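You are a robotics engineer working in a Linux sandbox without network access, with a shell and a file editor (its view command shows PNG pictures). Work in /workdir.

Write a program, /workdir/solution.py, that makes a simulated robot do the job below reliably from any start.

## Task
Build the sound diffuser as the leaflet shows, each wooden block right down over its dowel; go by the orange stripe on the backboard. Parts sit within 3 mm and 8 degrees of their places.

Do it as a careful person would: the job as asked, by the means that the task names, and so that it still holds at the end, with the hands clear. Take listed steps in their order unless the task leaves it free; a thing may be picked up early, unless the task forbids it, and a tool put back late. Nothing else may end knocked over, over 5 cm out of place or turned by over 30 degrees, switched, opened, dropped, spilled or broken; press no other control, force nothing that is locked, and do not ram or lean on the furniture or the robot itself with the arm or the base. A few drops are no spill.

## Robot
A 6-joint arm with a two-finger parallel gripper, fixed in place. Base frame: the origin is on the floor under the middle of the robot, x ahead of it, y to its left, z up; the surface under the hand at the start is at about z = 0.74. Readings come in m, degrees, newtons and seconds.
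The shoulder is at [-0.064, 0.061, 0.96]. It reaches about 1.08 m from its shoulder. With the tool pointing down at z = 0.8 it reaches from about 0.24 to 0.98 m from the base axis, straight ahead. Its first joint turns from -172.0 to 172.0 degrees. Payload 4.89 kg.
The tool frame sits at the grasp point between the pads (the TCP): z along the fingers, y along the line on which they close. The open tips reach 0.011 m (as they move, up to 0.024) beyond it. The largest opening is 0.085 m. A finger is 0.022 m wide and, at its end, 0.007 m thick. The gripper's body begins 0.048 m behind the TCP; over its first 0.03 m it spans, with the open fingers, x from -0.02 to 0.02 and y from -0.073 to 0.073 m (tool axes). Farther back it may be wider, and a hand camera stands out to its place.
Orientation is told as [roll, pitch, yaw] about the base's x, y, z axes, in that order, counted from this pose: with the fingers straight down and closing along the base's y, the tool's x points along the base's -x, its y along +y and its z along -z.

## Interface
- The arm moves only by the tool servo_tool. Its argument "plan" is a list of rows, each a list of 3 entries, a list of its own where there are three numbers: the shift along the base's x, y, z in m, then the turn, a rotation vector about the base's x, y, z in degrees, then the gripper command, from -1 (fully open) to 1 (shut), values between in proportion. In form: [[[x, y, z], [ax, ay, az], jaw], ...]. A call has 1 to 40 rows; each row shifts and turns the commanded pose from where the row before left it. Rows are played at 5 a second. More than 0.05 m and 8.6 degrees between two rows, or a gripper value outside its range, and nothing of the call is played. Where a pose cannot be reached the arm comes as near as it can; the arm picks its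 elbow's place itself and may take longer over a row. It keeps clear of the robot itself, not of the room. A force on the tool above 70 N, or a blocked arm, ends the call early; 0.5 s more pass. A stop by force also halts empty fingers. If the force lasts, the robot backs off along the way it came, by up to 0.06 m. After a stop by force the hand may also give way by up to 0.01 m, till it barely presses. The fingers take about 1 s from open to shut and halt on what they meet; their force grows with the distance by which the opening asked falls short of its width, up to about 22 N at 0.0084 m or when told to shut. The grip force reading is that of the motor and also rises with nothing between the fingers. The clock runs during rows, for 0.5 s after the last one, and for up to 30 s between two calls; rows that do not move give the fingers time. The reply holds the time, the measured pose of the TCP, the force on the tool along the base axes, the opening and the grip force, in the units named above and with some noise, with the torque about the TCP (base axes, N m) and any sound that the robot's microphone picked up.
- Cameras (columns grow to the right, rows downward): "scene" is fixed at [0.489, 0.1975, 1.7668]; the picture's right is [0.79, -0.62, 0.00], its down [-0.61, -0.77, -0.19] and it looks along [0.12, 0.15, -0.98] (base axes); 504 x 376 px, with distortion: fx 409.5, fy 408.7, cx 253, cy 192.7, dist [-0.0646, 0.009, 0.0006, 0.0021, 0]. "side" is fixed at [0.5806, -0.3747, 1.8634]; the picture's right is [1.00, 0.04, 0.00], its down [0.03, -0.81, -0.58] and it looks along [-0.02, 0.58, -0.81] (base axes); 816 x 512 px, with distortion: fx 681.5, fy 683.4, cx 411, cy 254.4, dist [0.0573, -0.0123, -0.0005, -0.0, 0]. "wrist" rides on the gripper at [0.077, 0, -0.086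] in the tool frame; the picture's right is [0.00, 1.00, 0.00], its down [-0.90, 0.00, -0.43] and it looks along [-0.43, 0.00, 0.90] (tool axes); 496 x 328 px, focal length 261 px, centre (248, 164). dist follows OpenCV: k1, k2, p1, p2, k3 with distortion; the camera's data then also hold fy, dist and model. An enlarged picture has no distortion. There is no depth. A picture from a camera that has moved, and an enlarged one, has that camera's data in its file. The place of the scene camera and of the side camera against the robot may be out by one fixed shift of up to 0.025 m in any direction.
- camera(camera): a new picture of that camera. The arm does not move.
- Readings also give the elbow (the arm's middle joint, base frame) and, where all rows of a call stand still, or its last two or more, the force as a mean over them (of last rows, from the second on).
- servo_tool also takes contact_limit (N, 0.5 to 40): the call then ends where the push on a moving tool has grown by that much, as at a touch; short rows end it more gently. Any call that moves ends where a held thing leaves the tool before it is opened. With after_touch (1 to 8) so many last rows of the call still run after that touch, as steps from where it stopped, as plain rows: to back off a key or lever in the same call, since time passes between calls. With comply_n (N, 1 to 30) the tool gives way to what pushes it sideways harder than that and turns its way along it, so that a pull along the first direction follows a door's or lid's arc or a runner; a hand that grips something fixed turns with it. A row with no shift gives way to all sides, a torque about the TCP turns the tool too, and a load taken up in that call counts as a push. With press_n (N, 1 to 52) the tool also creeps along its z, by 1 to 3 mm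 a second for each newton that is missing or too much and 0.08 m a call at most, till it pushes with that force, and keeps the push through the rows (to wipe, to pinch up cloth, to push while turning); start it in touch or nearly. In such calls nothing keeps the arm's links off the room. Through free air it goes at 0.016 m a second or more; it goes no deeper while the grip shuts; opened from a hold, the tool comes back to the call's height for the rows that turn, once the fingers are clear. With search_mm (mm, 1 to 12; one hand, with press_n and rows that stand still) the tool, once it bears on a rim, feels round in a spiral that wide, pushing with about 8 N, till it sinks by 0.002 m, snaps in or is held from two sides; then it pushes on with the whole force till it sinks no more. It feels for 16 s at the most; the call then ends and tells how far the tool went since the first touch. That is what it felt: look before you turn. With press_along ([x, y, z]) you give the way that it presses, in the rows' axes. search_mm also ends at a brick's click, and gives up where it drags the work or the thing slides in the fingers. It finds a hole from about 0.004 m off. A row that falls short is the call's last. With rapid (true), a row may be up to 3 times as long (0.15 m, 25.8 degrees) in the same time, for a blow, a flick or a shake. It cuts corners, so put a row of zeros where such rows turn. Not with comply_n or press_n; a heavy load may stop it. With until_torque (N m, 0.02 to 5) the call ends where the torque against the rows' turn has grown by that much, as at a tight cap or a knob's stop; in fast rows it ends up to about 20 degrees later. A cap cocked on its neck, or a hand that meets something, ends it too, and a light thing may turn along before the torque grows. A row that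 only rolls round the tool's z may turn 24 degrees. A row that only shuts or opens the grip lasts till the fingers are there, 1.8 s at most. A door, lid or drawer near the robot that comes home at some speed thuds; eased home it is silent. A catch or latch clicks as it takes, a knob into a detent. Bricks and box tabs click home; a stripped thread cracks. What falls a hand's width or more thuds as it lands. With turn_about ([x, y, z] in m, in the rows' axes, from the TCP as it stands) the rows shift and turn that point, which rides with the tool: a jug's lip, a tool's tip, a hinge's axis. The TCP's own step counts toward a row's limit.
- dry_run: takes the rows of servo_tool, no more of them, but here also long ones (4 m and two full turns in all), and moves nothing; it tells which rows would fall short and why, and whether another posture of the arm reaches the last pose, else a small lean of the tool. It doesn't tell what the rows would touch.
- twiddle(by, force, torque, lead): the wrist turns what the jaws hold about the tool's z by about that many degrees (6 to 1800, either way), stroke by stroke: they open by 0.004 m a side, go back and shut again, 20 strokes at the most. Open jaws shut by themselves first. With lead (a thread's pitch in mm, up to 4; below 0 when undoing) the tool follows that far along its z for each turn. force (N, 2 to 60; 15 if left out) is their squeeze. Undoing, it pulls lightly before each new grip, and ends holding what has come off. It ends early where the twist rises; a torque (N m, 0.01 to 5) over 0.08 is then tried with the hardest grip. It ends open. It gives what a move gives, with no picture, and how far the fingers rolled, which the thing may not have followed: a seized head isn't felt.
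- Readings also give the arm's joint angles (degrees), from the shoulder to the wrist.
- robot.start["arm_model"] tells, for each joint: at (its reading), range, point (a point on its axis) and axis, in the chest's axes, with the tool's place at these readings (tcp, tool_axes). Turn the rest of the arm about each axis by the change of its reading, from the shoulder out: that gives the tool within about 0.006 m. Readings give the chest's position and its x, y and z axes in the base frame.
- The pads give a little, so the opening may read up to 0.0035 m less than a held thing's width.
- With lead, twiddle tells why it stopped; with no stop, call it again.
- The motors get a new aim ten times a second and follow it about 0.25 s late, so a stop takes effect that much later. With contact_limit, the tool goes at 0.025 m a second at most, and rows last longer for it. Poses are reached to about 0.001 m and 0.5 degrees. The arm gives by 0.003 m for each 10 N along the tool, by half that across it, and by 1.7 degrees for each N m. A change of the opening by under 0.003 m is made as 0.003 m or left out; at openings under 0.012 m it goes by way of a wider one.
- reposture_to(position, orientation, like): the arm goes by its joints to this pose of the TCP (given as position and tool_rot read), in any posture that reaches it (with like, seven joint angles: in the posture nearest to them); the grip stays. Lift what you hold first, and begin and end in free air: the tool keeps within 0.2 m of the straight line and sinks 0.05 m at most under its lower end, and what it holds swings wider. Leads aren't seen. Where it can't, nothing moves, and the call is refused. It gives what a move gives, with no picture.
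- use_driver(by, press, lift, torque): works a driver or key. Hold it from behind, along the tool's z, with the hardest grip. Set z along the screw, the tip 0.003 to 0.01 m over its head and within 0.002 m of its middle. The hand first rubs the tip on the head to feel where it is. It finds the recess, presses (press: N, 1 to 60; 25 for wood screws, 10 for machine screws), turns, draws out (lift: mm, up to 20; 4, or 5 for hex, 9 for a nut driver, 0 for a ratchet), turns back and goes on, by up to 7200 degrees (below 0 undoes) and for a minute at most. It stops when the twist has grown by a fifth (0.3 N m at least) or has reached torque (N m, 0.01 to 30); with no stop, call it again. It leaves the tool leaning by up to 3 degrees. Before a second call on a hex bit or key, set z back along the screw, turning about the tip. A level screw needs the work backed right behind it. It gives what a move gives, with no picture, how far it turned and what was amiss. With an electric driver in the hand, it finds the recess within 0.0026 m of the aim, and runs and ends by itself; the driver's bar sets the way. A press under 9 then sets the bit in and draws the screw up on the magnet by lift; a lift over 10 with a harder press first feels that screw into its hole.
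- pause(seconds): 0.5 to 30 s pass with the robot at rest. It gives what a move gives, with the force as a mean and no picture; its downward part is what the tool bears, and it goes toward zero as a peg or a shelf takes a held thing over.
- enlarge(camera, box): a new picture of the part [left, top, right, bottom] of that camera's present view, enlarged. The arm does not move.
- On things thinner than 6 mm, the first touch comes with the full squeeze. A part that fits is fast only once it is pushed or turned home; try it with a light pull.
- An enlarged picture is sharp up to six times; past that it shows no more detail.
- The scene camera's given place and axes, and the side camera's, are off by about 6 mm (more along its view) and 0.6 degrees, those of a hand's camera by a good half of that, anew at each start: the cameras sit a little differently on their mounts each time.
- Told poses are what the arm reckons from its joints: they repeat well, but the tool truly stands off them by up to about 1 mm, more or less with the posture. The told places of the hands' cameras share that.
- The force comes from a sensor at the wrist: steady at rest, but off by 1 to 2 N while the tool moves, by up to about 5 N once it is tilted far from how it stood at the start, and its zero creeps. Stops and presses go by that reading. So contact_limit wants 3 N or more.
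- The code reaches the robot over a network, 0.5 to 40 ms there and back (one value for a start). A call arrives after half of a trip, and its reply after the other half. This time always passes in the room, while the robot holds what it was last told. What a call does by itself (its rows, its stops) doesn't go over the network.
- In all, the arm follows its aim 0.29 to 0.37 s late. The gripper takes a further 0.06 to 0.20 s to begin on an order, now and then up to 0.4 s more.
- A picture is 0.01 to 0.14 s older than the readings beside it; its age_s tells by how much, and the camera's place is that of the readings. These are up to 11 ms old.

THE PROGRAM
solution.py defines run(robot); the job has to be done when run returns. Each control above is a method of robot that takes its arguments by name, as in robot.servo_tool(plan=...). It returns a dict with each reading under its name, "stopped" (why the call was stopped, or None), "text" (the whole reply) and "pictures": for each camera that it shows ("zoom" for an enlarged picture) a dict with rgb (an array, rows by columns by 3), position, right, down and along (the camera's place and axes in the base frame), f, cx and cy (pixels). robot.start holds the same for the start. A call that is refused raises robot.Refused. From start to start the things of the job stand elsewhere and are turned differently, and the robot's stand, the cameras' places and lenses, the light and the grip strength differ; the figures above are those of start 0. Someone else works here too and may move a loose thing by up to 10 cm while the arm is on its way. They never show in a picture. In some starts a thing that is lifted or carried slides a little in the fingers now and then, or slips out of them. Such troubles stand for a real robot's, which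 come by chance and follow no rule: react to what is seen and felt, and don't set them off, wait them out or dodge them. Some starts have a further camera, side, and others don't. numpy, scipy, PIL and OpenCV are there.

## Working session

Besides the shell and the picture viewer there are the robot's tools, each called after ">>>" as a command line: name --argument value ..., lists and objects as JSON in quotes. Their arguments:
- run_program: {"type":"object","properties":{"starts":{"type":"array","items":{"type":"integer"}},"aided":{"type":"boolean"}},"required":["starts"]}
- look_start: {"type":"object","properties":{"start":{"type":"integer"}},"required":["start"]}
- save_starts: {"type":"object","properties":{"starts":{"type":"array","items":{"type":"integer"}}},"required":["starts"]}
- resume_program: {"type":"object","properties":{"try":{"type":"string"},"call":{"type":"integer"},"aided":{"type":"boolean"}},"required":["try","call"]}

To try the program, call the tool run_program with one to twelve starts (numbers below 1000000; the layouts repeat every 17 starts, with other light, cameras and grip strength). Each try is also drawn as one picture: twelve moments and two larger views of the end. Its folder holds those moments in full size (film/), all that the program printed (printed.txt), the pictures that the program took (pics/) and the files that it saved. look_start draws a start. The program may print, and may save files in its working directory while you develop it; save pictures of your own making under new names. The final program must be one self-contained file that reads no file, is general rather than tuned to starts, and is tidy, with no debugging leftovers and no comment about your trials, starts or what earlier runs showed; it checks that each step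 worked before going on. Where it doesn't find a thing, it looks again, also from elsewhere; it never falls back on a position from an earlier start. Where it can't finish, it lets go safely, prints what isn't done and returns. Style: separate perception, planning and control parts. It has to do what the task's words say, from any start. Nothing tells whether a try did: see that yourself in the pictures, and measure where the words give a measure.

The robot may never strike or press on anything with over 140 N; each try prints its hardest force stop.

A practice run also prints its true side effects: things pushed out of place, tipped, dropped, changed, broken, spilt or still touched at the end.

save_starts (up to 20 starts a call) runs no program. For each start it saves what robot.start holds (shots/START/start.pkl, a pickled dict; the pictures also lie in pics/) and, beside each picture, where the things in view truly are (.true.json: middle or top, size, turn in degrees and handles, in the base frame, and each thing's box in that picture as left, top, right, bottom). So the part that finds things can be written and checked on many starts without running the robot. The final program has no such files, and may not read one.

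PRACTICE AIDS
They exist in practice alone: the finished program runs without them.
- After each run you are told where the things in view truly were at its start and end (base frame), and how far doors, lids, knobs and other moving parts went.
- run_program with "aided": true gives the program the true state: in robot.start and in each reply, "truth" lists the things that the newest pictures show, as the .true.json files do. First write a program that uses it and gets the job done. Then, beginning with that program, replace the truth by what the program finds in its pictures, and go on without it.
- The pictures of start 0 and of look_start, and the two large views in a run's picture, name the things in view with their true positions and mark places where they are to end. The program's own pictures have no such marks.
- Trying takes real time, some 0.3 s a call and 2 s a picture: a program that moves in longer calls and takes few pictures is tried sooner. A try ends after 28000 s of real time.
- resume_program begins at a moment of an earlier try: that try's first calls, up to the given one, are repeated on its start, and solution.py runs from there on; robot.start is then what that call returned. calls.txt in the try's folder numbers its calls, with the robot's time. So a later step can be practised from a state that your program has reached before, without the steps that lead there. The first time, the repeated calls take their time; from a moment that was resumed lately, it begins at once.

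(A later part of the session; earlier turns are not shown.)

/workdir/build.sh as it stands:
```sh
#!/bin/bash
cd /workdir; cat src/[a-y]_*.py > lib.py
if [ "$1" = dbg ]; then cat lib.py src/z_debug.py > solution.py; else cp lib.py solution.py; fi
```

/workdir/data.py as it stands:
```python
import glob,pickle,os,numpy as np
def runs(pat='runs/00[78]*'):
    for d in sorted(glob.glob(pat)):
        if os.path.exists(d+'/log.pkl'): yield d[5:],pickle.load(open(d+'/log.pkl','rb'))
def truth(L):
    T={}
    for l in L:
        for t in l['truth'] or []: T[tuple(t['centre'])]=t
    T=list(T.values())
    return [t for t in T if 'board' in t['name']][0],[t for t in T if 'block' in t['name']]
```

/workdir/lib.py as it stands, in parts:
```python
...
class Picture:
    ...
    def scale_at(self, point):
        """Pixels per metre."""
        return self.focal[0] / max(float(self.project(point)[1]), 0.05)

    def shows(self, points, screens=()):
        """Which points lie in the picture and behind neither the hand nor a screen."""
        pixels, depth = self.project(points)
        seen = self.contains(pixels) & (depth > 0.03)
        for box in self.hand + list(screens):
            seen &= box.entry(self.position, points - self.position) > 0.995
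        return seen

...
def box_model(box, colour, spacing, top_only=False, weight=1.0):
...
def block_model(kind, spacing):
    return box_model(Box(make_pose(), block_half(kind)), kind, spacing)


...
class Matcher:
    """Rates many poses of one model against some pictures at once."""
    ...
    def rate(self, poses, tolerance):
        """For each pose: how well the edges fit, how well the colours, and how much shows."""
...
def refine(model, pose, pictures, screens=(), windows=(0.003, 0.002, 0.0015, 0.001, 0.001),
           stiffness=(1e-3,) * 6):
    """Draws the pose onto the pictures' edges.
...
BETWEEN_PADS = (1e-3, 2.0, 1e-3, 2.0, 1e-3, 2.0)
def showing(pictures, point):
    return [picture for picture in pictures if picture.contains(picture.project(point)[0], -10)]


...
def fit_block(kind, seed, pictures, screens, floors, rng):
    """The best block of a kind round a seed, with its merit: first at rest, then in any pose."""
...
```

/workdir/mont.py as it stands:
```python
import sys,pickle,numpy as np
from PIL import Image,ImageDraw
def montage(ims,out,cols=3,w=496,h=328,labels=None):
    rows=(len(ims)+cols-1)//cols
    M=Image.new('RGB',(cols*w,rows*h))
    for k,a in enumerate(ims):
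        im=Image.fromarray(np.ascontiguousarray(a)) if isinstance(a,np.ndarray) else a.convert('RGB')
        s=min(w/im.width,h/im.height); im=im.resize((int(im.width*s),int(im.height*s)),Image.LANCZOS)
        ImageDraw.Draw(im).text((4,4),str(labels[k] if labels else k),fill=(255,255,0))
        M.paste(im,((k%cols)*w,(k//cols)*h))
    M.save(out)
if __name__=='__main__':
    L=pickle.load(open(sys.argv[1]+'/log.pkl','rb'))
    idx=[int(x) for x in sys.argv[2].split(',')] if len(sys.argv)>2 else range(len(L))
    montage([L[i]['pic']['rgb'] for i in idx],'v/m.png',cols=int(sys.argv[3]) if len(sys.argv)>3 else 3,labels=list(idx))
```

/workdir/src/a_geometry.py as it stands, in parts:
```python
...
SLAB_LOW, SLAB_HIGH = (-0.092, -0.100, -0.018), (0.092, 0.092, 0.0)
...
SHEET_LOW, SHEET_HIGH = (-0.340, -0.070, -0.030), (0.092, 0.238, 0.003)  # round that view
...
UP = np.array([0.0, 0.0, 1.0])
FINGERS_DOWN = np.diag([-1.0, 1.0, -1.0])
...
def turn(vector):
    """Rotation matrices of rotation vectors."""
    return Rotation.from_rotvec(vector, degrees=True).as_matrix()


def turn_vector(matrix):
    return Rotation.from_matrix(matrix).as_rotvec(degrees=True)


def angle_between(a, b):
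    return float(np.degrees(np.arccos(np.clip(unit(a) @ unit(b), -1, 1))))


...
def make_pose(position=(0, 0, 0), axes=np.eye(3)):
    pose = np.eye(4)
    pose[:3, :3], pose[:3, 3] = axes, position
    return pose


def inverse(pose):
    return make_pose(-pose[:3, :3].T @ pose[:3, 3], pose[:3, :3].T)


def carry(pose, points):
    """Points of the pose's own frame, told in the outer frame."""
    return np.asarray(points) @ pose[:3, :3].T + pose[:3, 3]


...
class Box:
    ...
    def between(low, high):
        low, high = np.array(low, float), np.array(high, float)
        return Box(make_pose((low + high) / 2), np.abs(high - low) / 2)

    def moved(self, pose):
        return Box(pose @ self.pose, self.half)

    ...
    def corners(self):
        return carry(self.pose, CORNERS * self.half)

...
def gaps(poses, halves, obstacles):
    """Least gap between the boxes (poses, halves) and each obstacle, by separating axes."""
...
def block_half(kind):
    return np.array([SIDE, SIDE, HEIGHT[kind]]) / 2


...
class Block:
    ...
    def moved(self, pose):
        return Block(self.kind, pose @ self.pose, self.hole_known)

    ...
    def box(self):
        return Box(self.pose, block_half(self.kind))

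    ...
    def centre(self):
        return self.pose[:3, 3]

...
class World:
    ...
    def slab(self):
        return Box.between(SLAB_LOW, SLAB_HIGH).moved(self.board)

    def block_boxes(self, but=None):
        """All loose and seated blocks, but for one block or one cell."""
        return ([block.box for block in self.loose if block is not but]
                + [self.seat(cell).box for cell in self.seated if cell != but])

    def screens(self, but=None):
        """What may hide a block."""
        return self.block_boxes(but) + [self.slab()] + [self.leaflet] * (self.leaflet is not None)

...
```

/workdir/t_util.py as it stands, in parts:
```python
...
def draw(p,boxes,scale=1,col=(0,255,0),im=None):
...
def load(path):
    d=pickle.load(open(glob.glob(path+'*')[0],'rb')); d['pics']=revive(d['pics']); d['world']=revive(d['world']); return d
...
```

```bash
cd /workdir && cat src/d_leaflet.py t_util.py summ.py; ls runs runs/011_start1 runs/011_start5; du -sh runs
```

```text
# ======================================================================================
# Perception: the leaflet
# ======================================================================================

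# Printed colours against the paper: log(R/G), log(B/G) and log brightness.
INKS = {"cream": (0.10, -0.27, -0.25), "orange": (0.48, -0.62, -0.60),
        "teal": (-0.55, -0.02, -0.70), "brown": (0.33, -0.20, -1.15)}
PLAN_CORNERS = np.array([[SLAB_LOW[0], SLAB_LOW[1]], [SLAB_LOW[0], SLAB_HIGH[1]],
                         [SLAB_HIGH[0], SLAB_HIGH[1]], [SLAB_HIGH[0], SLAB_LOW[1]]], np.float32)


@dataclass
class Reading:
    """The leaflet's view from above, as one picture shows it."""
    plan: dict
    doubt: float
    pose: np.ndarray  # of the printed backboard


def dark_quadrangles(picture):
    """Outlines of dark four-sided patches, clockwise as seen."""
    grey = blurred(picture.rgb.max(2), 0.7)
    for level in np.percentile(grey, 97) * np.array([0.3, 0.38, 0.46, 0.55, 0.65]):
        for width in (1, 3):
            mask = cv2.morphologyEx(np.uint8(grey < level), cv2.MORPH_OPEN, np.ones((width, width)))
            for contour in cv2.findContours(mask, cv2.RETR_LIST, cv2.CHAIN_APPROX_SIMPLE)[0]:
                hull = cv2.convexHull(contour, clockwise=False)
                area = cv2.contourArea(hull)
                corners = cv2.approxPolyDP(hull, 0.025 * cv2.arcLength(hull, True), True)
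                if area > 1500 and len(corners) == 4 and cv2.contourArea(corners) > 0.9 * area:
                    yield corners[:, 0].astype(np.float32) + 0.5


def decode_plan(picture, corners):
    """The plan within corners that begin at the stripe's left end, with how doubtful it is."""
    homography = cv2.getPerspectiveTransform(PLAN_CORNERS, corners)

    def colours(points):
        points = np.array(points, np.float32)
        pixels = cv2.perspectiveTransform(points.reshape(-1, 1, 2), homography).reshape(points.shape)
        rgb = lookup(picture.rgb, pixels)
        return np.concatenate([log_chroma(rgb), np.log(rgb[..., 1:2] + LOG_FLOOR)], -1)

    paper = np.median(colours([(x, y) for x in (-0.104, 0.104) for y in (-0.06, 0, 0.06)]), axis=0)
    spots = np.array(list(itertools.product((-0.009, 0, 0.009), repeat=2)))
    cells = colours([cell_place(cell)[:2] + spots for cell in CELLS]) - paper
    stripe = colours([[(x, y) for y in (-0.094, -0.092, -0.09)] for x in (-0.06, -0.02, 0.02, 0.06)])
    redness = ((stripe - paper)[..., 0] - (stripe - paper)[..., 1]).max(1).min()
    inks = np.array([INKS[kind] for kind in KINDS])
    misses = np.linalg.norm((cells[:, :, None] - inks) * [1, 1, 0.4], axis=3)
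    misses = np.percentile(misses, 75, axis=1)
    ranked = np.sort(misses, axis=1)
    plan = {cell: KINDS[k] for cell, k in zip(CELLS, misses.argmin(1))}
    sound = redness > 0.45 and len(set(plan.values())) > 2
    return plan, float((ranked[:, 0] / ranked[:, 1]).max()) if sound else np.inf


def read_leaflet(picture):
    """The least doubtful reading of the view from above, or None."""
    found = [(*decode_plan(picture, corners), corners) for outline in dark_quadrangles(picture)
             for corners in (np.roll(outline, k, axis=0) for k in range(4))]
    plan, doubt, corners = min(found, key=lambda item: item[1], default=(None, np.inf, None))
    if doubt > 0.7:
        return None
    printed = np.c_[PLAN_CORNERS * PLAN_SCALE, np.zeros(4)]
    flat = np.ascontiguousarray((corners - picture.centre) / picture.focal)
    _, rotations, places, _ = cv2.solvePnPGeneric(printed, flat, np.eye(3), None, flags=cv2.SOLVEPNP_IPPE)
    poses = [picture.pose @ make_pose(place.ravel(), cv2.Rodrigues(rotation)[0])
             for rotation, place in zip(rotations, places)]
    return Reading(plan, doubt, min(poses, key=lambda pose: abs(pose[2, 0]) - 0.3 * pose[2, 1]))

from lib import *
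from data import *
from mont import montage
np.set_printoptions(precision=2,suppress=True,linewidth=200)
def true_board(b): 
    R=turn([0,0,b['yaw']]); return make_pose(np.array([*b['centre'][:2],0.769])+R@[0,0.004,0],R)
def kind_of(t): return KINDS[int(round(t['size'][2]/0.025))-1]
def mkpic(l,mount=np.eye(4),cast=(0,0)):
    tool=make_pose(l['p'],l['R'])
    p=Picture(l['pic'],[b.grown(0.001).moved(tool) for b in finger_boxes(l['width'])] if l['cam']=='wrist' else [],cast)
    if l['cam']=='wrist': p.pose=p.pose@mount
    return p
def draw(p,boxes,scale=1,col=(0,255,0),im=None):
    if im is None: im=cv2.resize(np.clip(p.rgb,0,255).astype(np.uint8),None,fx=scale,fy=scale,interpolation=cv2.INTER_CUBIC)
    for b in boxes:
        u,d=p.project(b.corners()); u=u*scale-0.5
        if d.min()<0.01: continue
        eye=carry(inverse(b.pose),p.position)
        for i in range(8):
            for j in range(i):
                df=CORNERS[i]!=CORNERS[j]
                if df.sum()==1 and ((eye*CORNERS[i]>b.half)&~df).any():
                    cv2.line(im,tuple(int(v) for v in np.clip(u[i]*16,-1e6,1e6)),tuple(int(v) for v in np.clip(u[j]*16,-1e6,1e6)),col,1,cv2.LINE_AA,4)
    return im
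CAL=pickle.load(open('cal.pkl','rb'))
def revive(o):
    if isinstance(o,tuple) and len(o)==2 and isinstance(o[0],str) and o[0] in('Box','Block','World','Picture'):
        c=globals()[o[0]]; x=c.__new__(c); x.__dict__.update({k:revive(v) for k,v in o[1].items()})
        if o[0]=='Picture': x.rgb=x.rgb.astype(np.float32)
        return x
    if isinstance(o,list): return [revive(v) for v in o]
    return o
def load(path):
    d=pickle.load(open(glob.glob(path+'*')[0],'rb')); d['pics']=revive(d['pics']); d['world']=revive(d['world']); return d
def show(d,idx=None,cols=3,out='v/m.png'):
    w=d['world']; ims=[]
    idx=range(len(d['pics'])) if idx is None else idx
    for i in idx:
        p=d['pics'][i]; im=draw(p,w.block_boxes()+[w.slab()]+([w.mat] if w.mat else [])+([w.leaflet] if w.leaflet else [])+([w.held.box.moved(d['tool'])] if w.held else []))
        ims.append(im)
    montage(ims,out,cols=cols,labels=list(idx))
import sys,glob,re
for d in sorted(glob.glob('runs/'+sys.argv[1]+'*')):
    T=open(d+'/dbg.txt').read().split('\n')
    g=lambda pat:[m for l in T for m in re.findall(pat,l)]
    f=lambda v:' '.join(v)
    print('==',d,T[-2]); 
    print(' mount',f(g(r'mount (.*) board')),'| calib min',min(g(r'calib (\S+)') or ['-']))
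    print(' lowered',f(g(r'(?:lowered|(?=pressed)) ?(pressed \S+|\S+)')).replace('pressed ','P'))
    m=sorted(map(float,g(r'board m(\S+)'))); print(' board merits',m[:6],'held',sorted(map(float,g(r'held m(\S+)')))[:4],'block',sorted(map(float,g(r'block m(\S+)')))[:4])
    print(' pitches',f(g(r'pitch(\d+)')))
    n=0
    for l in T:
        if re.search('SETBACK|STOPPED|gone|survey:|short|plan none',l) and n<int(sys.argv[2] if len(sys.argv)>2 else 14): print('  ',l[:190]); n+=1
runs:
002_start0
003_start3
004_start3
005_start10
006_start8
007_start0
007_start1
007_start2
007_start3
007_start4
007_start5
008_start0
008_start10
008_start11
008_start13
008_start14
008_start16
008_start2
008_start5
008_start6
008_start7
009_start0
010_start0
010_start13
010_start3
011_start1
011_start13
011_start2
011_start4
011_start5
011_start7

runs/011_start1:
calls.txt
d01_survey.pkl
d02_setback.pkl
d03_survey.pkl
d04_setback.pkl
d05_survey.pkl
d06_setback.pkl
d07_survey.pkl
d08_setback.pkl
d09_survey.pkl
d10_survey.pkl
d11_survey.pkl
d12_survey.pkl
d13_setback.pkl
d14_survey.pkl
d15_setback.pkl
d16_survey.pkl
dbg.txt
film
film.png
printed.txt
solution.py

runs/011_start5:
calls.txt
d01_survey.pkl
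d02_setback.pkl
d03_survey.pkl
d04_setback.pkl
d05_survey.pkl
d06_setback.pkl
d07_survey.pkl
dbg.txt
film
film.png
printed.txt
solution.py
973M	runs
```

View /workdir/start0/pics/000_side.png

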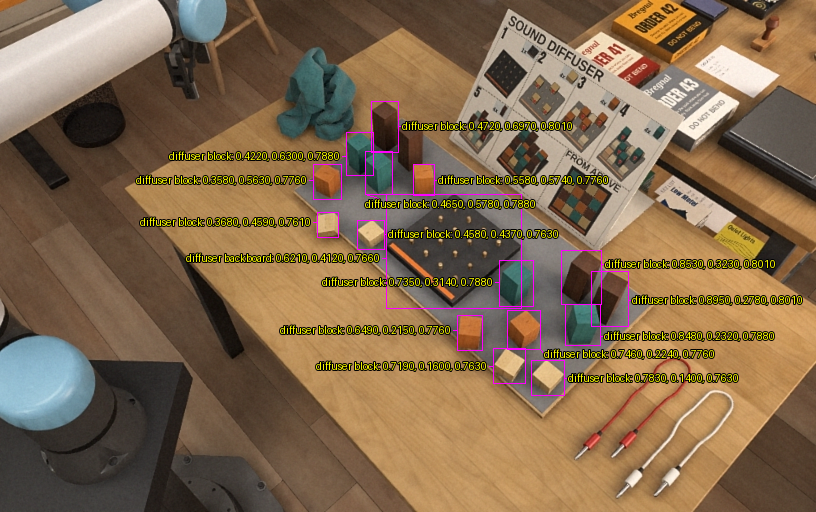

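```bash
cd /workdir && head -120 runs/011_start1/dbg.txt | cut -c1-200
```

```text
[21] calib 0.82
[21] calib 0.84
[21] calib 0.75
[21] calib 0.83
[21] calib 0.78
[21] calib 0.78
[21] calib 0.82
[21] calib 0.81
[21] calib 0.81
[21] mount [-1.55  3.78 -2.27] [-0.01  0.19  0.03] board [664.74 350.86 767.97] 136.04 miss 0.19
[25] leaflet [(0.44, 'obctctobtobccbto'), (0.45, 'obctctobtobccbto')]
[49] board m0.78 moved [-0.13  0.31] -0.02
[49] seed brown [520.62 567.16 753.98] v0.68 m0.79 tilt0 err[ 69.63 -57.35  -0.55] tilt0
[49] seed brown [856.62 255.16 753.98] v0.67 m0.76 tilt0 err[ 0.49  0.09 -0.4 ] tilt0
[49] seed brown [456.62 623.16 784.98] v0.60 m0.72 tilt0 err[ 0.03  0.49 -0.16] tilt0
[49] seed brown [936.62 183.16 767.98] v0.57 m0.80 tilt0 err[ 1.01 -0.38 -0.51] tilt0
[49] seed teal [736.62 231.16 753.98] v0.72 m0.75 tilt0 err[0.22 0.08 0.02] tilt0
[49] seed teal [848.62 127.16 753.98] v0.68 m0.75 tilt0 err[-0.27  0.33  0.58] tilt0
[49] seed teal [456.62 487.16 767.98] v0.67 m0.73 tilt1 err[ 0.37 -0.25 -0.25] tilt0
[49] seed teal [408.62 559.16 784.98] v0.68 m0.77 tilt1 err[ 0.04  0.17 -0.04] tilt0
[49] seed orange [816.62 191.16 767.98] v0.75 m0.75 tilt0 err[ 0.17 -0.52 -0.32] tilt0
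[49] seed orange [528.62 471.16 753.98] v0.72 m0.78 tilt0 err[ 0.82  0.03 -0.24] tilt0
[49] seed orange [632.62 143.16 753.98] v0.66 m0.79 tilt0 err[ 0.81 -0.28 -0.56] tilt0
[49] seed orange [352.62 503.16 753.98] v0.64 m0.78 tilt1 err[ 0.4   0.53 -0.71] tilt0
[49] seed cream [704.62  95.16 767.98] v0.67 m0.68 tilt1 err[ 0.74 -0.32  0.21] tilt0
[49] seed cream [408.62 447.16 767.98] v0.67 m0.66 tilt1 err[ 0.75  0.48 -0.29] tilt0
[49] seed cream [392.62 359.16 767.98] v0.66 m0.61 tilt11 err[-0.56 -1.05 -3.52] tilt19
[49] seed cream [768.62  23.16 784.98] v0.59 m0.79 tilt1 err[ 0.9  -0.32  0.01] tilt0
[49] survey: missing [0, 0, 0, 0] mat [326. 698.  11.] 45 cpu10
[49]     brown [936.01 191.62 800.49] tilt0 err[ 1.01 -0.38 -0.51] tilt0
[49]     brown [515.64 569.65 800.45] tilt0 err[ 69.64 -57.35  -0.55] tilt0
[49]     brown [854.48 249.08 800.56] tilt0 err[ 0.48  0.08 -0.44] tilt0
[49]     brown [446.01 627.47 800.84] tilt0 err[ 0.01  0.47 -0.16] tilt0
[49]     teal [413.04 563.17 787.96] tilt0 err[ 0.04  0.17 -0.04] tilt0
[49]     teal [845.73 130.33 788.58] tilt0 err[-0.27  0.33  0.58] tilt0
[49]     teal [732.22 227.08 788.03] tilt0 err[0.22 0.08 0.03] tilt0
[49]     teal [453.37 491.75 787.76] tilt0 err[ 0.37 -0.25 -0.24] tilt0
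[49]     orange [634.81 140.72 775.44] tilt0 err[ 0.81 -0.28 -0.56] tilt0
[49]     orange [524.82 471.03 775.77] tilt0 err[ 0.82  0.03 -0.23] tilt0
[49]     orange [349.4  499.53 775.3 ] tilt0 err[ 0.4   0.53 -0.7 ] tilt0
[49]     orange [819.17 192.48 775.68] tilt0 err[ 0.17 -0.52 -0.32] tilt0
[49]     cream [774.9   24.68 763.02] tilt0 err[ 0.9  -0.32  0.02] tilt0
[49]     cream [699.74  96.67 763.22] tilt0 err[ 0.74 -0.33  0.22] tilt0
[49]     cream [404.75 444.49 762.71] tilt0 err[ 0.75  0.49 -0.29] tilt0
[49]     cream [393.45 360.54 760.08] tilt19 err[ 0.45 -0.46  0.08] tilt19
[49] dump 1 survey
[49] PLAN cream [774.9   24.68 763.02] tilt0 pitch0 open0.056 cost1.1 cpu11
[54] block m0.77 change [-0.11  0.15  0.12] [ 0.24 -0.02 -0.09]
[58] held m0.63 [ 0.13 -0.09 18.78] [ 0.02 -0.45 -0.05] change [-0.4   1.13 -0.17]
[59] STOPPED stopped in row 16: the held thing left the tool; the commanded pose is now the measured one [0.7189, 0.3814, 0.917] [0.1, -0.5, 0.1] [0.1, -0.01, -0.01] 0.0196
[59] SETBACK the move ended early: stopped in row 16: the held thing left the tool; the commanded pose is now the measured one
[59] dump 2 setback
[80] board m0.79 moved [-0.05 -0.08] 0.01
[80] seed cream [784.56 463.09 767.98] v0.63 m0.66 tilt22 err[0.59 0.42 0.04] tilt156
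[80] seed cream [784.56 439.09 784.98] v0.44 m0.66 tilt22 err[0.59 0.41 0.05] tilt156
[80] seed cream [1104.56   15.09  753.98] v0.41 m0.39 tilt42 err[ 165.79 -181.54  -55.22] tilt0
[80] seed cream [1072.56   15.09  784.98] v0.40 m0.31 tilt64 err[ 159.37 -172.97  -44.46] tilt0
[80] seed cream [1024.56   15.09  829.98] v0.39 m0.36 tilt51 err[  76.02 -177.19   32.24] tilt0
[80] seed cream [992.56  15.09 859.98] v0.39 m0.46 tilt60 err[  59.74 -163.61   54.96] tilt0
[80] seed cream [800.56 447.09 753.98] v0.37 m0.66 tilt22 err[0.59 0.4  0.06] tilt156
[80] seed cream [400.56 647.09 767.98] v0.36 m0.37 tilt26 err[-51.69  15.49 -66.69] tilt0
[80] seed cream [1072.56   39.09  804.98] v0.32 m0.38 tilt57 err[ 112.08 -156.24   16.79] tilt0
[80] seed cream [1024.56   55.09  859.98] v0.31 m0.45 tilt58 err[  86.39 -134.82   56.69] tilt0
[80] seed cream [1016.56    7.09  753.98] v0.32 m0.40 tilt42 err[  96.94 -188.71  -55.2 ] tilt0
[80] seed cream [768.56 455.09 804.98] v0.30 m0.66 tilt22 err[0.6  0.4  0.06] tilt156
[80] seed cream [416.56 663.09 753.98] v0.30 m0.38 tilt11 err[-51.89  12.84 -53.39] tilt0
[80] seed cream [1224.56  159.09  753.98] v0.30 m0.27 tilt76 err[300.61 -50.02 -59.13] tilt0
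[80] seed cream [1184.56  167.09  784.98] v0.30 m0.24 tilt49 err[237.58   9.4  -54.23] tilt0
[80] survey: missing [0, 0, 0, 0] mat [326. 698.  11.] 45 cpu22
[80]     brown [936.08 191.79 800.28] tilt0 err[ 1.08 -0.21 -0.72] tilt0
[80]     brown [515.61 569.52 800.55] tilt0 err[ 69.61 -57.48  -0.45] tilt0
[80]     brown [854.42 249.06 800.58] tilt0 err[ 0.42  0.06 -0.42] tilt0
[80]     brown [446.01 627.39 801.  ] tilt0 err[0.01 0.39 0.  ] tilt0
[80]     teal [413.03 563.14 788.01] tilt0 err[0.03 0.14 0.01] tilt0
[80]     teal [845.94 130.17 788.08] tilt0 err[-0.06  0.17  0.08] tilt0
[80]     teal [732.21 227.07 787.94] tilt0 err[ 0.21  0.07 -0.06] tilt0
[80]     teal [453.39 491.62 787.78] tilt0 err[ 0.39 -0.38 -0.22] tilt0
[80]     orange [634.63 140.72 775.48] tilt0 err[ 0.63 -0.28 -0.52] tilt0
[80]     orange [524.82 470.96 775.77] tilt0 err[ 0.82 -0.04 -0.23] tilt0
[80]     orange [349.35 499.41 775.25] tilt0 err[ 0.35  0.41 -0.75] tilt0
[80]     orange [819.13 192.43 775.67] tilt0 err[ 0.13 -0.57 -0.33] tilt0
[80]     cream [699.54  96.73 763.27] tilt0 err[ 0.54 -0.27  0.27] tilt0
[80]     cream [404.63 444.18 762.99] tilt0 err[ 0.63  0.18 -0.01] tilt0
[80]     cream [393.39 360.51 760.24] tilt19 err[ 0.39 -0.49  0.24] tilt19
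[80]     cream [995.7   28.98 853.87] tilt63 err[  60.7  -163.02   52.87] tilt0
[80] dump 3 survey
[84] PLAN cream [699.54  96.73 763.27] tilt0 pitch0 open0.056 cost1.1 cpu23
[89] block m0.79 change [ 0.28 -0.1   0.08] [-0.13 -0.51  0.17]
[93] held m0.84 [-0.62 -0.44 21.72] [-0.02  0.78 -0.1 ] change [-0.21  1.55  1.06]
[95] board m0.81 moved [ 0.1  -0.17] 0.05
[96] held m0.84 [-0.17 -0.11 20.7 ] [-0.06  0.36  0.03] change [ 0.45  0.33 -1.02]
[98] held m0.92 [-0.12 -0.35 20.9 ] [-0.03 -0.36 -0.08] change [ 0.06 -0.25  0.2 ]
[99] board m0.83 moved [0.43 0.07] -0.01
[99] lineup [-0.38  0.95  0.73] max 0.99
[101] held m0.92 [ 0.04 -0.16 20.3 ] [-0.02 -0.34 -0.02] change [ 0.16  0.19 -0.6 ]
[102] board m0.81 moved [-0.3  0.2] 0.03
[102] lineup [-0.17 -0.71  1.13] max 0.86
[104] held m0.94 [-0.13 -0.12 20.34] [-0.03 -0.46  0.01] change [-0.17  0.04  0.04]
[105] board m0.83 moved [0.03 0.03] -0.02
[105] lineup [ 0.33 -0.    0.08] max 0.42
[107] held m0.94 [-0.18 -0.24 20.65] [-0.02 -0.43 -0.03] change [-0.05 -0.13  0.31]
[107] lowered 1.2 [-0.9 -0.7  5. ]
[110] seated (1, 0) m0.96 shown1.00 [0.14 1.19 0.16 0.28]
[110] PLAN cream [393.39 360.51 760.24] tilt19 pitch0 open0.056 cost1.6 cpu25
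[115] block m0.94 change [-0.16  0.25 -0.21] [0.23 0.47 0.05]
[119] held m0.85 [-3.14  0.19 18.98] [ 0.12 -0.37 -0.08] change [-0.64 -1.44  0.08]
[121] board m0.88 moved [-0.21 -0.46] -0.09
[122] held m0.89 [-2.94  0.29 19.32] [ 0.09 -0.29  0.01] change [0.2  0.11 0.34]
[124] held m0.92 [-2.66  0.01 19.21] [ 0.1  -0.23 -0.06] change [ 0.28 -0.28 -0.11]
[125] board m0.88 moved [0.02 0.34] 0.12
[125] lineup [ 3.43  0.64 -0.81] max 3.46
[127] held m0.93 [-2.65 -0.12 19.22] [ 0.11 -0.32 -0.1 ] change [ 0.02 -0.13  0.01]
[128] board m0.89 moved [ 0.1  -0.05] -0.03
[128] lineup [ 0.09 -0.09  0.2 ] max 0.11
[130] held m0.91 [-2.96  0.18 19.36] [ 0.13 -0.38 -0.07] change [-0.31  0.31  0.14]
[130] lowered 1.1 [-0.6  0.1  4.9]
[133] seated (3, 0) m0.96 shown1.00 [0.2  0.98 0.   0.56]
[133] PLAN cream [404.63 444.18 762.99] tilt0 pitch15 open0.046 cost9.4 cpu29
[138] block m0.98 change [0.12 0.15 0.01] [-0.08 -0.05  0.18]
[142] held m0.94 [ 1.35  0.09 19.36] [  0.02 -14.68   0.02] change [-0.63 -0.07 -0.12]
```

```bash
cd /workdir && grep -n "PLAN\|SETBACK" runs/011_start5/dbg.txt | cut -c1-160 | head -12; awk '/PLAN cream/{n++} n==4' runs/011_start5/dbg.txt | head -60 | cut -c1-200
```

```text
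47:[49] PLAN cream [403.69 482.08 764.11] tilt0 pitch0 open0.056 cost1.1 cpu11
67:[79] PLAN cream [310.7  514.6  760.54] tilt17 pitch0 open0.056 cost1.5 cpu13
88:[108] PLAN cream [680.82 140.24 759.52] tilt19 pitch0 open0.056 cost1.6 cpu15
102:[131] PLAN cream [701.23 211.36 764.5 ] tilt0 pitch23 open0.046 cost11.7 cpu18
253:[224] SETBACK the block doesn't go over its dowel
415:[322] SETBACK the block doesn't go over its dowel
573:[417] SETBACK the block doesn't go over its dowel
612:[460] PLAN orange [468.28 545.19 776.81] tilt0 pitch0 open0.056 cost0.1 cpu44
626:[484] PLAN orange [648.67 251.44 776.62] tilt0 pitch0 open0.056 cost0.2 cpu46
646:[515] PLAN orange [314.08 605.97 776.76] tilt0 pitch0 open0.056 cost0.2 cpu47
665:[542] PLAN brown [819.08 355.32 801.29] tilt0 pitch0 open0.056 cost30.0 cpu54
670:[560] PLAN orange [782.59 297.5  776.58] tilt0 pitch0 open0.056 cost0.3 cpu54
[131] PLAN cream [701.23 211.36 764.5 ] tilt0 pitch23 open0.046 cost11.7 cpu18
[135] block m0.97 change [ 0.32 -0.25  0.13] [0.07 0.11 0.06]
[139] held m0.95 [ 1.49  0.14 20.86] [  0.04 -22.34  -0.03] change [-0.25  0.06  0.19]
[141] board m0.68 moved [ 0.19 -0.64] -0.11
[142] held m0.87 [ 2.21  0.05 18.64] [  0.03 -30.18  -0.05] change [ 0.73 -0.09 -2.22]
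[144] held m0.92 [ 2.34 -0.02 18.75] [  0.04 -29.93  -0.11] change [ 0.12 -0.08  0.11]
[145] board m0.86 moved [0.32 0.13] 0.15
[145] lineup [-0.37 -1.16 -0.43] max 1.37
[147] held m0.94 [ 2.2   0.09 18.65] [  0.05 -29.91  -0.09] change [-0.14  0.11 -0.1 ]
[148] board m0.85 moved [0.03 0.12] -0.06
[148] lineup [ 0.29  0.08 -0.41] max 0.33
[149] STOPPED stopped in row 10: contact [0.5245, 0.4623, 0.8021] [-0.2, 0.5, 2.2] [0.04, -0.21, 0.06] 0.0384
[150] held m0.95 [ 2.12 -0.2  18.6 ] [  0.01 -30.34  -0.14] change [-0.08 -0.29 -0.04]
[150] lowered 5.6 [-0.2  0.5  2.2]
[152] held m0.95 [ 1.91 -0.17 18.73] [  0.   -30.26  -0.11] change [-0.21  0.03  0.12]
[152] pressed 5.4 [-2.2 -2.9 14.6]
[153] short [-0.1  -0.3  -4.51] [-0.06 -0.06 -0.15] {} time: 272.4
position: [0.5245, 0.462, 0.8091]
tool_rot: [-0.2, 29.8, 45.0]
contact_force: [-1.2, 0.1, 1.6]
mean force: [-1.18, 0.03, 1.31]
torque: [0.07, -0.26, 0.07]
width: 0.0384
grasp_force: 35.9
joint angles: [35.0, 49.4, 0.0, 66.0, 86.0, 95.2, -8.7]
elbow: [0.32, 0.1911, 1.2371]
joints allow a turn about the tool's z of: [180.0, -160.0]
chest position: [0.0, -0.0001, 0.96]
chest axes: [[1.0, 
[155] held m0.95 [ 1.97  0.07 18.76] [  0.03 -29.65  -0.06] change [0.06 0.25 0.03]
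[156] board m0.86 moved [-0.04  0.04] 0.06
[156] lineup [ 0.97  0.88 -0.3 ] max 0.98
[158] held m0.94 [ 1.93  0.07 18.5 ] [  0.03 -29.64  -0.06] change [-0.04 -0.   -0.26]
[159] board m0.87 moved [-0.06 -0.01] -0.05
[159] lineup [0.15 0.03 0.6 ] max 0.18
[160] STOPPED stopped in row 10: contact [0.5245, 0.462, 0.8018] [-0.8, 0.0, 2.1] [0.1, -0.24, 0.05] 0.0384
[161] held m0.96 [ 2.07  0.1  18.33] [  0.04 -30.66  -0.06] change [ 0.15  0.03 -0.17]
[161] lowered 5.5 [-0.8  0.   2.1]
[163] held m0.95 [ 2.2   0.06 18.47] [  0.03 -30.08  -0.06] change [ 0.13 -0.03  0.14]
[163] pressed 5.4 [-1.4  0.  13.5]
[164] short [-0.7  -0.6  -5.38] [-0.29  0.41 -0.05] {} time: 281.5
position: [0.5238, 0.4613, 0.8079]
tool_rot: [0.0, 29.8, 45.2]
contact_force: [-1.0, -0.4, 1.4]
mean force: [-0.52, 0.42, 1.19]
torque: [0.14, -0.24, 0.02]
width: 0.0384
grasp_force: 36.4
joint angles: [34.9, 49.3, 0.0, 66.4, 86.3, 95.1, -8.9]
elbow: [0.32, 0.19, 1.2372]
joints allow a turn about the tool's z of: [180.0, -160.0]
chest position: [0.0, -0.0001, 0.96]
chest axes: [[1.0, 0
[166] held m0.95 [ 2.12  0.01 18.58] [  0.02 -30.35  -0.08] change [-0.08 -0.05  0.11]
[167] board m0.85 moved [-0.47 -0.79] 0.28
[167] lineup [ 0.87  2.16 -0.26] max 2.24
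[169] held m0.95 [ 1.93  0.02 18.75] [  0.02 -30.15  -0.07] change [-0.19  0.01  0.17]
[170] board m0.87 moved [ 0.01 -0.1 ] -0.05
[170] lineup [ 0.12 -0.54 -0.44] max 0.74
[172] held m0.94 [ 2.32 -0.1  18.76] [  0.   -29.76  -0.07] change [ 0.39 -0.12  0.01]
```

```bash
cd /workdir && ./build.sh dbg && cat > t10.py <<'E'
from t_util import *
d=load('runs/011_start1/d03'); w=d['world']; rng=np.random.default_rng(0)
w.loose=[b for b in w.loose if b.centre[2]<0.84]
b,m=fit_block('cream',np.array([.7846,.463,.768]),d['pics'],w.screens(),(w.mat_z,w.table_z),rng)
print(b.centre,m,b.tilt,b.box.corners()[:,2].min(),w.table_z)
print('gap leaflet',gaps(b.pose[None],b.box.half[None],[w.leaflet,w.mat,w.slab()]))
print(carry(inverse(w.leaflet.pose),b.box.corners())*1000, w.leaflet.half*1000)
print(w.leaflet.pose)
print([t for t in d['truth'] if 'block' not in t['name']])
w.loose.append(b)
ps=sorted(showing(d['pics'],b.centre),key=lambda p:-p.scale_at(b.centre))[:4]
montage([draw(p,[b.box,w.leaflet,w.mat]) for p in ps],'v/m.png',cols=2)
E
python3 t10.py; grep -h -B3 -A1 "gone\|SETBACK" runs/011_start{2,4}/dbg.txt runs/010_start3/dbg.txt | cut -c1-170 | head -50
```

```text
[0.78 0.46 0.76] 0.6634117709779657 22.312590812998177 0.7402104237878424 0.7389758879490127
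gap leaflet [-0.01 -0.    0.04]
[[  64.37 -163.13   44.59]
 [  64.29 -138.37   48.11]
 [  26.38 -163.17   44.03]
 [  26.29 -138.42   47.54]
 [  64.93 -157.78    6.97]
 [  64.84 -133.03   10.49]
 [  26.93 -157.83    6.41]
 [  26.85 -133.08    9.92]] [216.  154.   16.5]
[[ 0.69  0.37 -0.62  0.82]
 [-0.72  0.35 -0.6   0.56]
 [-0.    0.86  0.51  0.87]
 [ 0.    0.    0.    1.  ]]
[{'name': 'diffuser backboard', 'centre': [0.667, 0.354, 0.766], 'size': [0.184, 0.192, 0.03], 'yaw': 136.0, 'tilt': 0, 'foot_top_z': [0.751, 0.781]}]
[50] dump 1 survey
[50] PLAN cream [528.4  573.99 765.07] tilt0 pitch0 open0.056 cost1.1 cpu13
[55] block m0.02 change [ 0.27 -0.53 -0.27] [-0.   -0.02 -0.08]
[55] SETBACK the block isn't where it was
[55] dump 2 setback
--
[72] seated (2, 3) m0.96 shown1.00 [0.78 1.51 0.2  0.4 ]
[72] PLAN cream [751.26 238.79 764.63] tilt0 pitch0 open0.056 cost1.2 cpu13
[77] block m0.01 change [-0.01  0.47  0.17] [-0.03 -0.03 -0.01]
[77] SETBACK the block isn't where it was
[77] dump 2 setback
--
[186] lowered 1.0 [-0.1  0.   3.3]
[189] seated (1, 2) m0.87 shown1.00 [0.1  1.41 0.05 0.12]
[189] PLAN orange [811.97 326.45 777.18] tilt0 pitch0 open0.056 cost0.2 cpu21
[192] gone teal [0.85 0.25 0.79] (0.018861195289326477, 0.9999999999755379) err[ 1.63 -0.03  1.22] tilt0
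[192] SETBACK a block isn't where it was
[192] dump 2 setback
--
[538] block m0.85 change [-0.14 -0.18  0.12] [ 0.22 -0.19  0.06]
[542] held m0.71 [15.66 -0.26 51.56] [-0.42 22.06  0.12] change [ 0.6  -0.37 -0.07]
[544] board m0.27 moved [-0.02 -0.38] -0.08
[544] SETBACK the backboard isn't where it was
[544] dump 4 setback
--
[564] dump 5 survey
[565] held m0.87 [15.25 -0.27 51.81] [-0.34 22.55  0.08] change [-0.41 -0.01  0.25]
[567] board m0.27 moved [-0.27  0.07] -0.26
[567] SETBACK the backboard isn't where it was
[567] dump 6 setback
--
[623] dump 7 survey
[624] held m0.88 [15.04 -0.7  51.82] [-0.26 22.41 -0.01] change [-0.21 -0.43  0.01]
[627] board m0.27 moved [-0.27 -0.04] -0.11
[627] SETBACK the backboard isn't where it was
[627] dump 8 setback
--
[683] dump 9 survey
[684] held m0.87 [14.97 -0.73 51.7 ] [-0.12 22.4  -0.13] change [-0.07 -0.03 -0.12]
[687] board m0.27 moved [-0.61  0.08] -0.05
[687] SETBACK the backboard isn't where it was
[687] dump 10 setback
--
[707] dump 11 survey
[708] held m0.86 [14.91 -0.76 51.69] [-0.16 22.46 -0.09] change [-0.05 -0.03 -0.01]
[710] board m0.28 moved [-0.54 -0.27] -0.08
[710] SETBACK the backboard isn't where it was
[710] dump 12 setback
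--
[730] dump 13 survey
```

View /workdir/v/m.png

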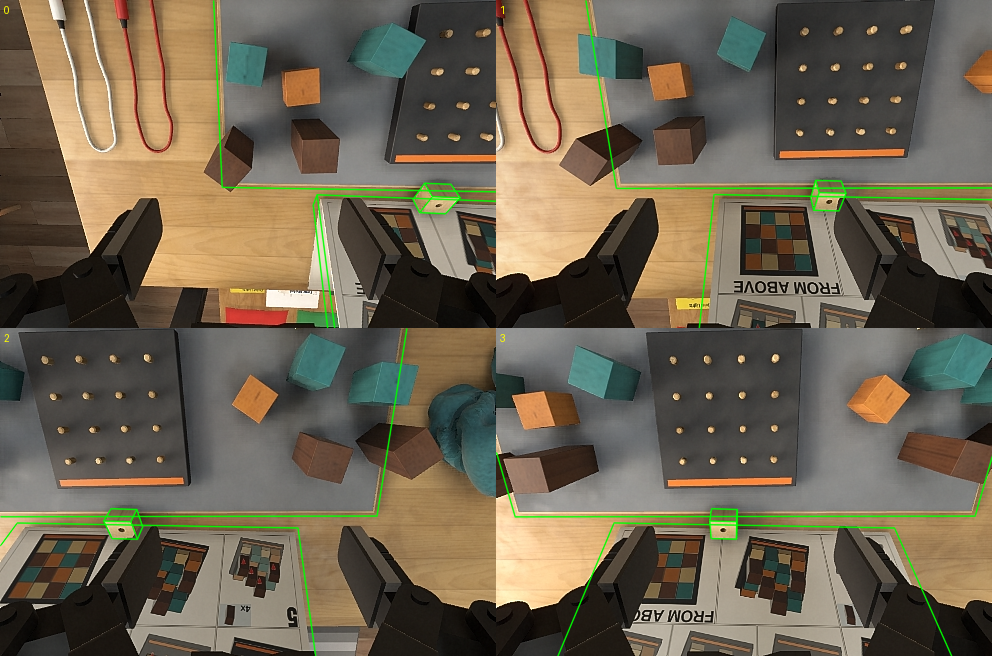

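```bash
cd /workdir && cat > t11.py <<'E'
from t_util import *
for run in sorted(glob.glob('runs/01[01]*')):
    d=load(run+'/d01'); w=d['world']
    pose=w.leaflet.pose@inverse(Box.between(SHEET_LOW,SHEET_HIGH).pose)
    out=[]
    for s in (0.515,0.525,0.535,0.545):
        m=box_model(Box.between(np.r_[SLAB_LOW[:2],-1e-4]*s,np.array(SLAB_HIGH)*s),'grey',0.005,top_only=True)
        ps=[p for p in d['pics'] if p.shows(pose[None,:3,3],w.block_boxes())[0]]
        q=refine(m,pose,ps,w.block_boxes(),windows=(0.005,0.004,0.003,0.002,0.001),stiffness=(1e-3,)*3+(3,)*3)
        e=Matcher(m,ps,w.block_boxes()).rate(q[None],0.001)[0][0]
        dd=inverse(pose)@q
        out.append(f"{s} {e:.2f} {dd[:3,3]*1000} {turn_vector(dd[:3,:3])} z{q[2,3]*1000:.1f}")
    print(run,len(ps),f"tilt {angle_between(pose[:3,2],UP):.1f} z{pose[2,3]*1000:.1f}"); print('   '+'\n   '.join(out))
E
python3 t11.py
```

```text
runs/010_start0 3 tilt 60.7 z809.5
   0.515 0.68 [ 0.   -0.64 -2.69] [-1.68  0.82 -0.65] z807.7
   0.525 0.81 [ 0.1  -1.01 -4.95] [-1.76  0.62 -0.38] z806.2
   0.535 0.85 [-0.01 -2.21 -7.46] [-0.87 -0.63 -0.13] z804.0
   0.545 0.76 [ 0.84 -2.84 -8.57] [ 0.37  0.   -0.07] z802.9
runs/010_start13 3 tilt 60.1 z808.1
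   0.515 0.69 [ 1.65 -3.07 -4.88] [-0.05  0.78 -0.01] z802.9
   0.525 0.79 [ 0.57 -0.43 -2.21] [-0.74  1.05 -0.15] z806.6
   0.535 0.85 [-0.23 -1.55 -6.2 ] [-0.17 -0.26  0.12] z803.6
   0.545 0.69 [-0.96 -1.54 -5.65] [1.4  0.21 0.29] z803.9
runs/010_start3 2 tilt 59.9 z807.8
   0.515 0.74 [ 2.38 -3.72 -4.52] [ 0.46  0.81 -0.15] z802.3
   0.525 0.81 [ 1.1  -0.9  -2.49] [-0.72  2.02 -0.55] z805.8
   0.535 0.85 [ 0.37 -1.65 -5.62] [-0.08 -0.51  0.01] z803.6
   0.545 0.74 [ 1.17 -1.85 -6.71] [0.72 0.36 0.08] z802.8
runs/011_start1 3 tilt 59.6 z807.0
   0.515 0.70 [-0.89  0.17  0.58] [-2.26  0.69 -0.01] z807.4
   0.525 0.78 [-1.59 -1.76 -3.13] [-1.81 -1.07 -0.01] z803.9
   0.535 0.84 [-0.58 -2.43 -4.29] [-0.49 -0.66  0.03] z802.7
   0.545 0.77 [ 0.4  -3.03 -5.23] [ 0.86  0.04 -0.01] z801.7
runs/011_start13 3 tilt 59.0 z806.5
   0.515 0.70 [ 1.76 -1.9  -2.4 ] [-0.19  0.69 -0.15] z803.6
   0.525 0.80 [ 0.75  0.01 -0.43] [-0.41  0.98 -0.15] z806.3
   0.535 0.85 [-0.01 -1.08 -4.53] [ 0.13 -0.72  0.11] z803.3
   0.545 0.68 [-0.78 -0.76 -3.38] [1.51 0.18 0.25] z804.1
runs/011_start2 2 tilt 59.5 z807.5
   0.515 0.71 [-0.97 -0.86  0.38] [-0.27  1.62 -0.36] z806.9
   0.525 0.76 [-0.05  0.25  0.1 ] [-0.72  1.5  -0.08] z807.7
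   0.535 0.86 [-0.05 -1.22 -4.78] [ 0.03 -0.08  0.06] z804.0
   0.545 0.75 [ 0.7  -1.49 -5.86] [0.94 0.78 0.1 ] z803.2
runs/011_start4 3 tilt 60.4 z808.1
   0.515 0.67 [-1.17 -0.44 -0.43] [-1.64  0.57 -0.37] z807.5
   0.525 0.85 [-1.18 -1.29 -4.11] [-1.8  -0.42 -0.19] z805.0
   0.535 0.86 [-0.33 -1.81 -5.7 ] [-0.8  -0.08 -0.09] z803.7
   0.545 0.76 [ 0.46 -2.41 -6.78] [ 0.5   0.56 -0.05] z802.7
runs/011_start5 2 tilt 58.9 z804.2
   0.515 0.75 [1.67 1.33 1.97] [-1.81  0.43 -0.26] z806.4
   0.525 0.78 [ 0.88  0.36 -0.04] [-0.72  0.11 -0.24] z804.5
   0.535 0.76 [ 0.06 -0.44 -1.37] [ 0.61 -0.24 -0.12] z803.2
   0.545 0.64 [-0.77 -1.14 -2.53] [ 1.8  -0.48 -0.02] z802.0
runs/011_start7 3 tilt 60.2 z806.0
   0.515 0.74 [-1.14  0.24  2.49] [-1.59  1.46 -0.47] z807.5
   0.525 0.84 [-0.91 -0.92 -1.81] [-0.96 -0.77 -0.17] z804.3
   0.535 0.82 [-0.12 -1.03 -3.18] [-0.2  -0.02 -0.11] z803.6
   0.545 0.72 [ 0.88 -1.48 -4.64] [0.85 0.82 0.07] z802.5
```

```bash
cd /workdir && cat > t12.py <<'E'
from t_util import *
d=load('runs/011_start5/d02'); w=d['world']; rng=np.random.default_rng(0)
print([ (p.focal[0]) for p in d['pics']])
p=d['pics'][-1].moved(inverse(d['tool']))
ims=[]
scr=[b.moved(inverse(d['tool'])) for b in w.screens()]
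for pitch,x,z in ((-14,0.5,22.5),(-18,1.0,21.5),(-22.3,1.5,20.8),(-26,1.8,19.8),(-30,2.2,18.6),(-34,2.4,18)):
  for win in ((0.003,0.002,0.0015,0.001,0.001),(0.001,0.0007,0.0005,0.0005)):
    pose=make_pose(np.array([x,0,z])/1000,turn([0,pitch,0])@FINGERS_DOWN)
    m=block_model('cream',0.002)
    q=refine(m,pose,[p],scr,windows=win,stiffness=BETWEEN_PADS)
    M=Matcher(m,[p],scr)
    print(pitch,win[0],q[:3,3]*1000,turn_vector(q[:3,:3]@FINGERS_DOWN),[round(float(M.rate(q[None],t)[0][0]),2) for t in (0.0012,0.0006,0.0003,0.00015)])
    if win[0]<0.002 and pitch in(-22.3,-30): ims.append(draw(p,[Box(q,block_half('cream'))],scale=1.5))
ims.append(draw(p,[],scale=1.5))
montage(ims,'v/m.png',cols=2)
E
python3 t12.py
```

```text
[np.float64(538.5), np.float64(260.6), np.float64(537.5), np.float64(538.5)]
-14 0.003 [ 1.81  0.   20.57] [  0.02 -21.91  -0.06] [0.98, 0.92, 0.76, 0.76]
-14 0.001 [ 1.45 -0.03 20.83] [  0.03 -22.72  -0.04] [0.98, 0.92, 0.75, 0.75]
-18 0.003 [ 1.8   0.   20.58] [  0.02 -21.93  -0.06] [0.98, 0.92, 0.76, 0.76]
-18 0.001 [ 1.83  0.   20.55] [  0.02 -21.91  -0.06] [0.98, 0.92, 0.76, 0.76]
-22.3 0.003 [ 2.18  0.01 19.05] [  0.02 -28.89  -0.04] [0.96, 0.92, 0.79, 0.71]
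-22.3 0.001 [ 1.81  0.   20.57] [  0.02 -21.94  -0.06] [0.98, 0.92, 0.76, 0.76]
-26 0.003 [ 1.79  0.   20.59] [  0.02 -21.96  -0.06] [0.98, 0.92, 0.77, 0.77]
-26 0.001 [ 1.79  0.   20.57] [  0.02 -22.07  -0.07] [0.98, 0.93, 0.78, 0.78]
-30 0.003 [ 2.15  0.01 19.05] [  0.02 -29.08  -0.04] [0.96, 0.92, 0.79, 0.71]
-30 0.001 [ 2.19  0.   19.01] [  0.01 -28.99  -0.03] [0.96, 0.91, 0.78, 0.7]
-34 0.003 [ 2.12  0.   19.04] [  0.01 -29.21  -0.04] [0.96, 0.92, 0.79, 0.71]
-34 0.001 [ 2.17  0.   19.02] [  0.01 -29.11  -0.03] [0.96, 0.92, 0.79, 0.71]
```

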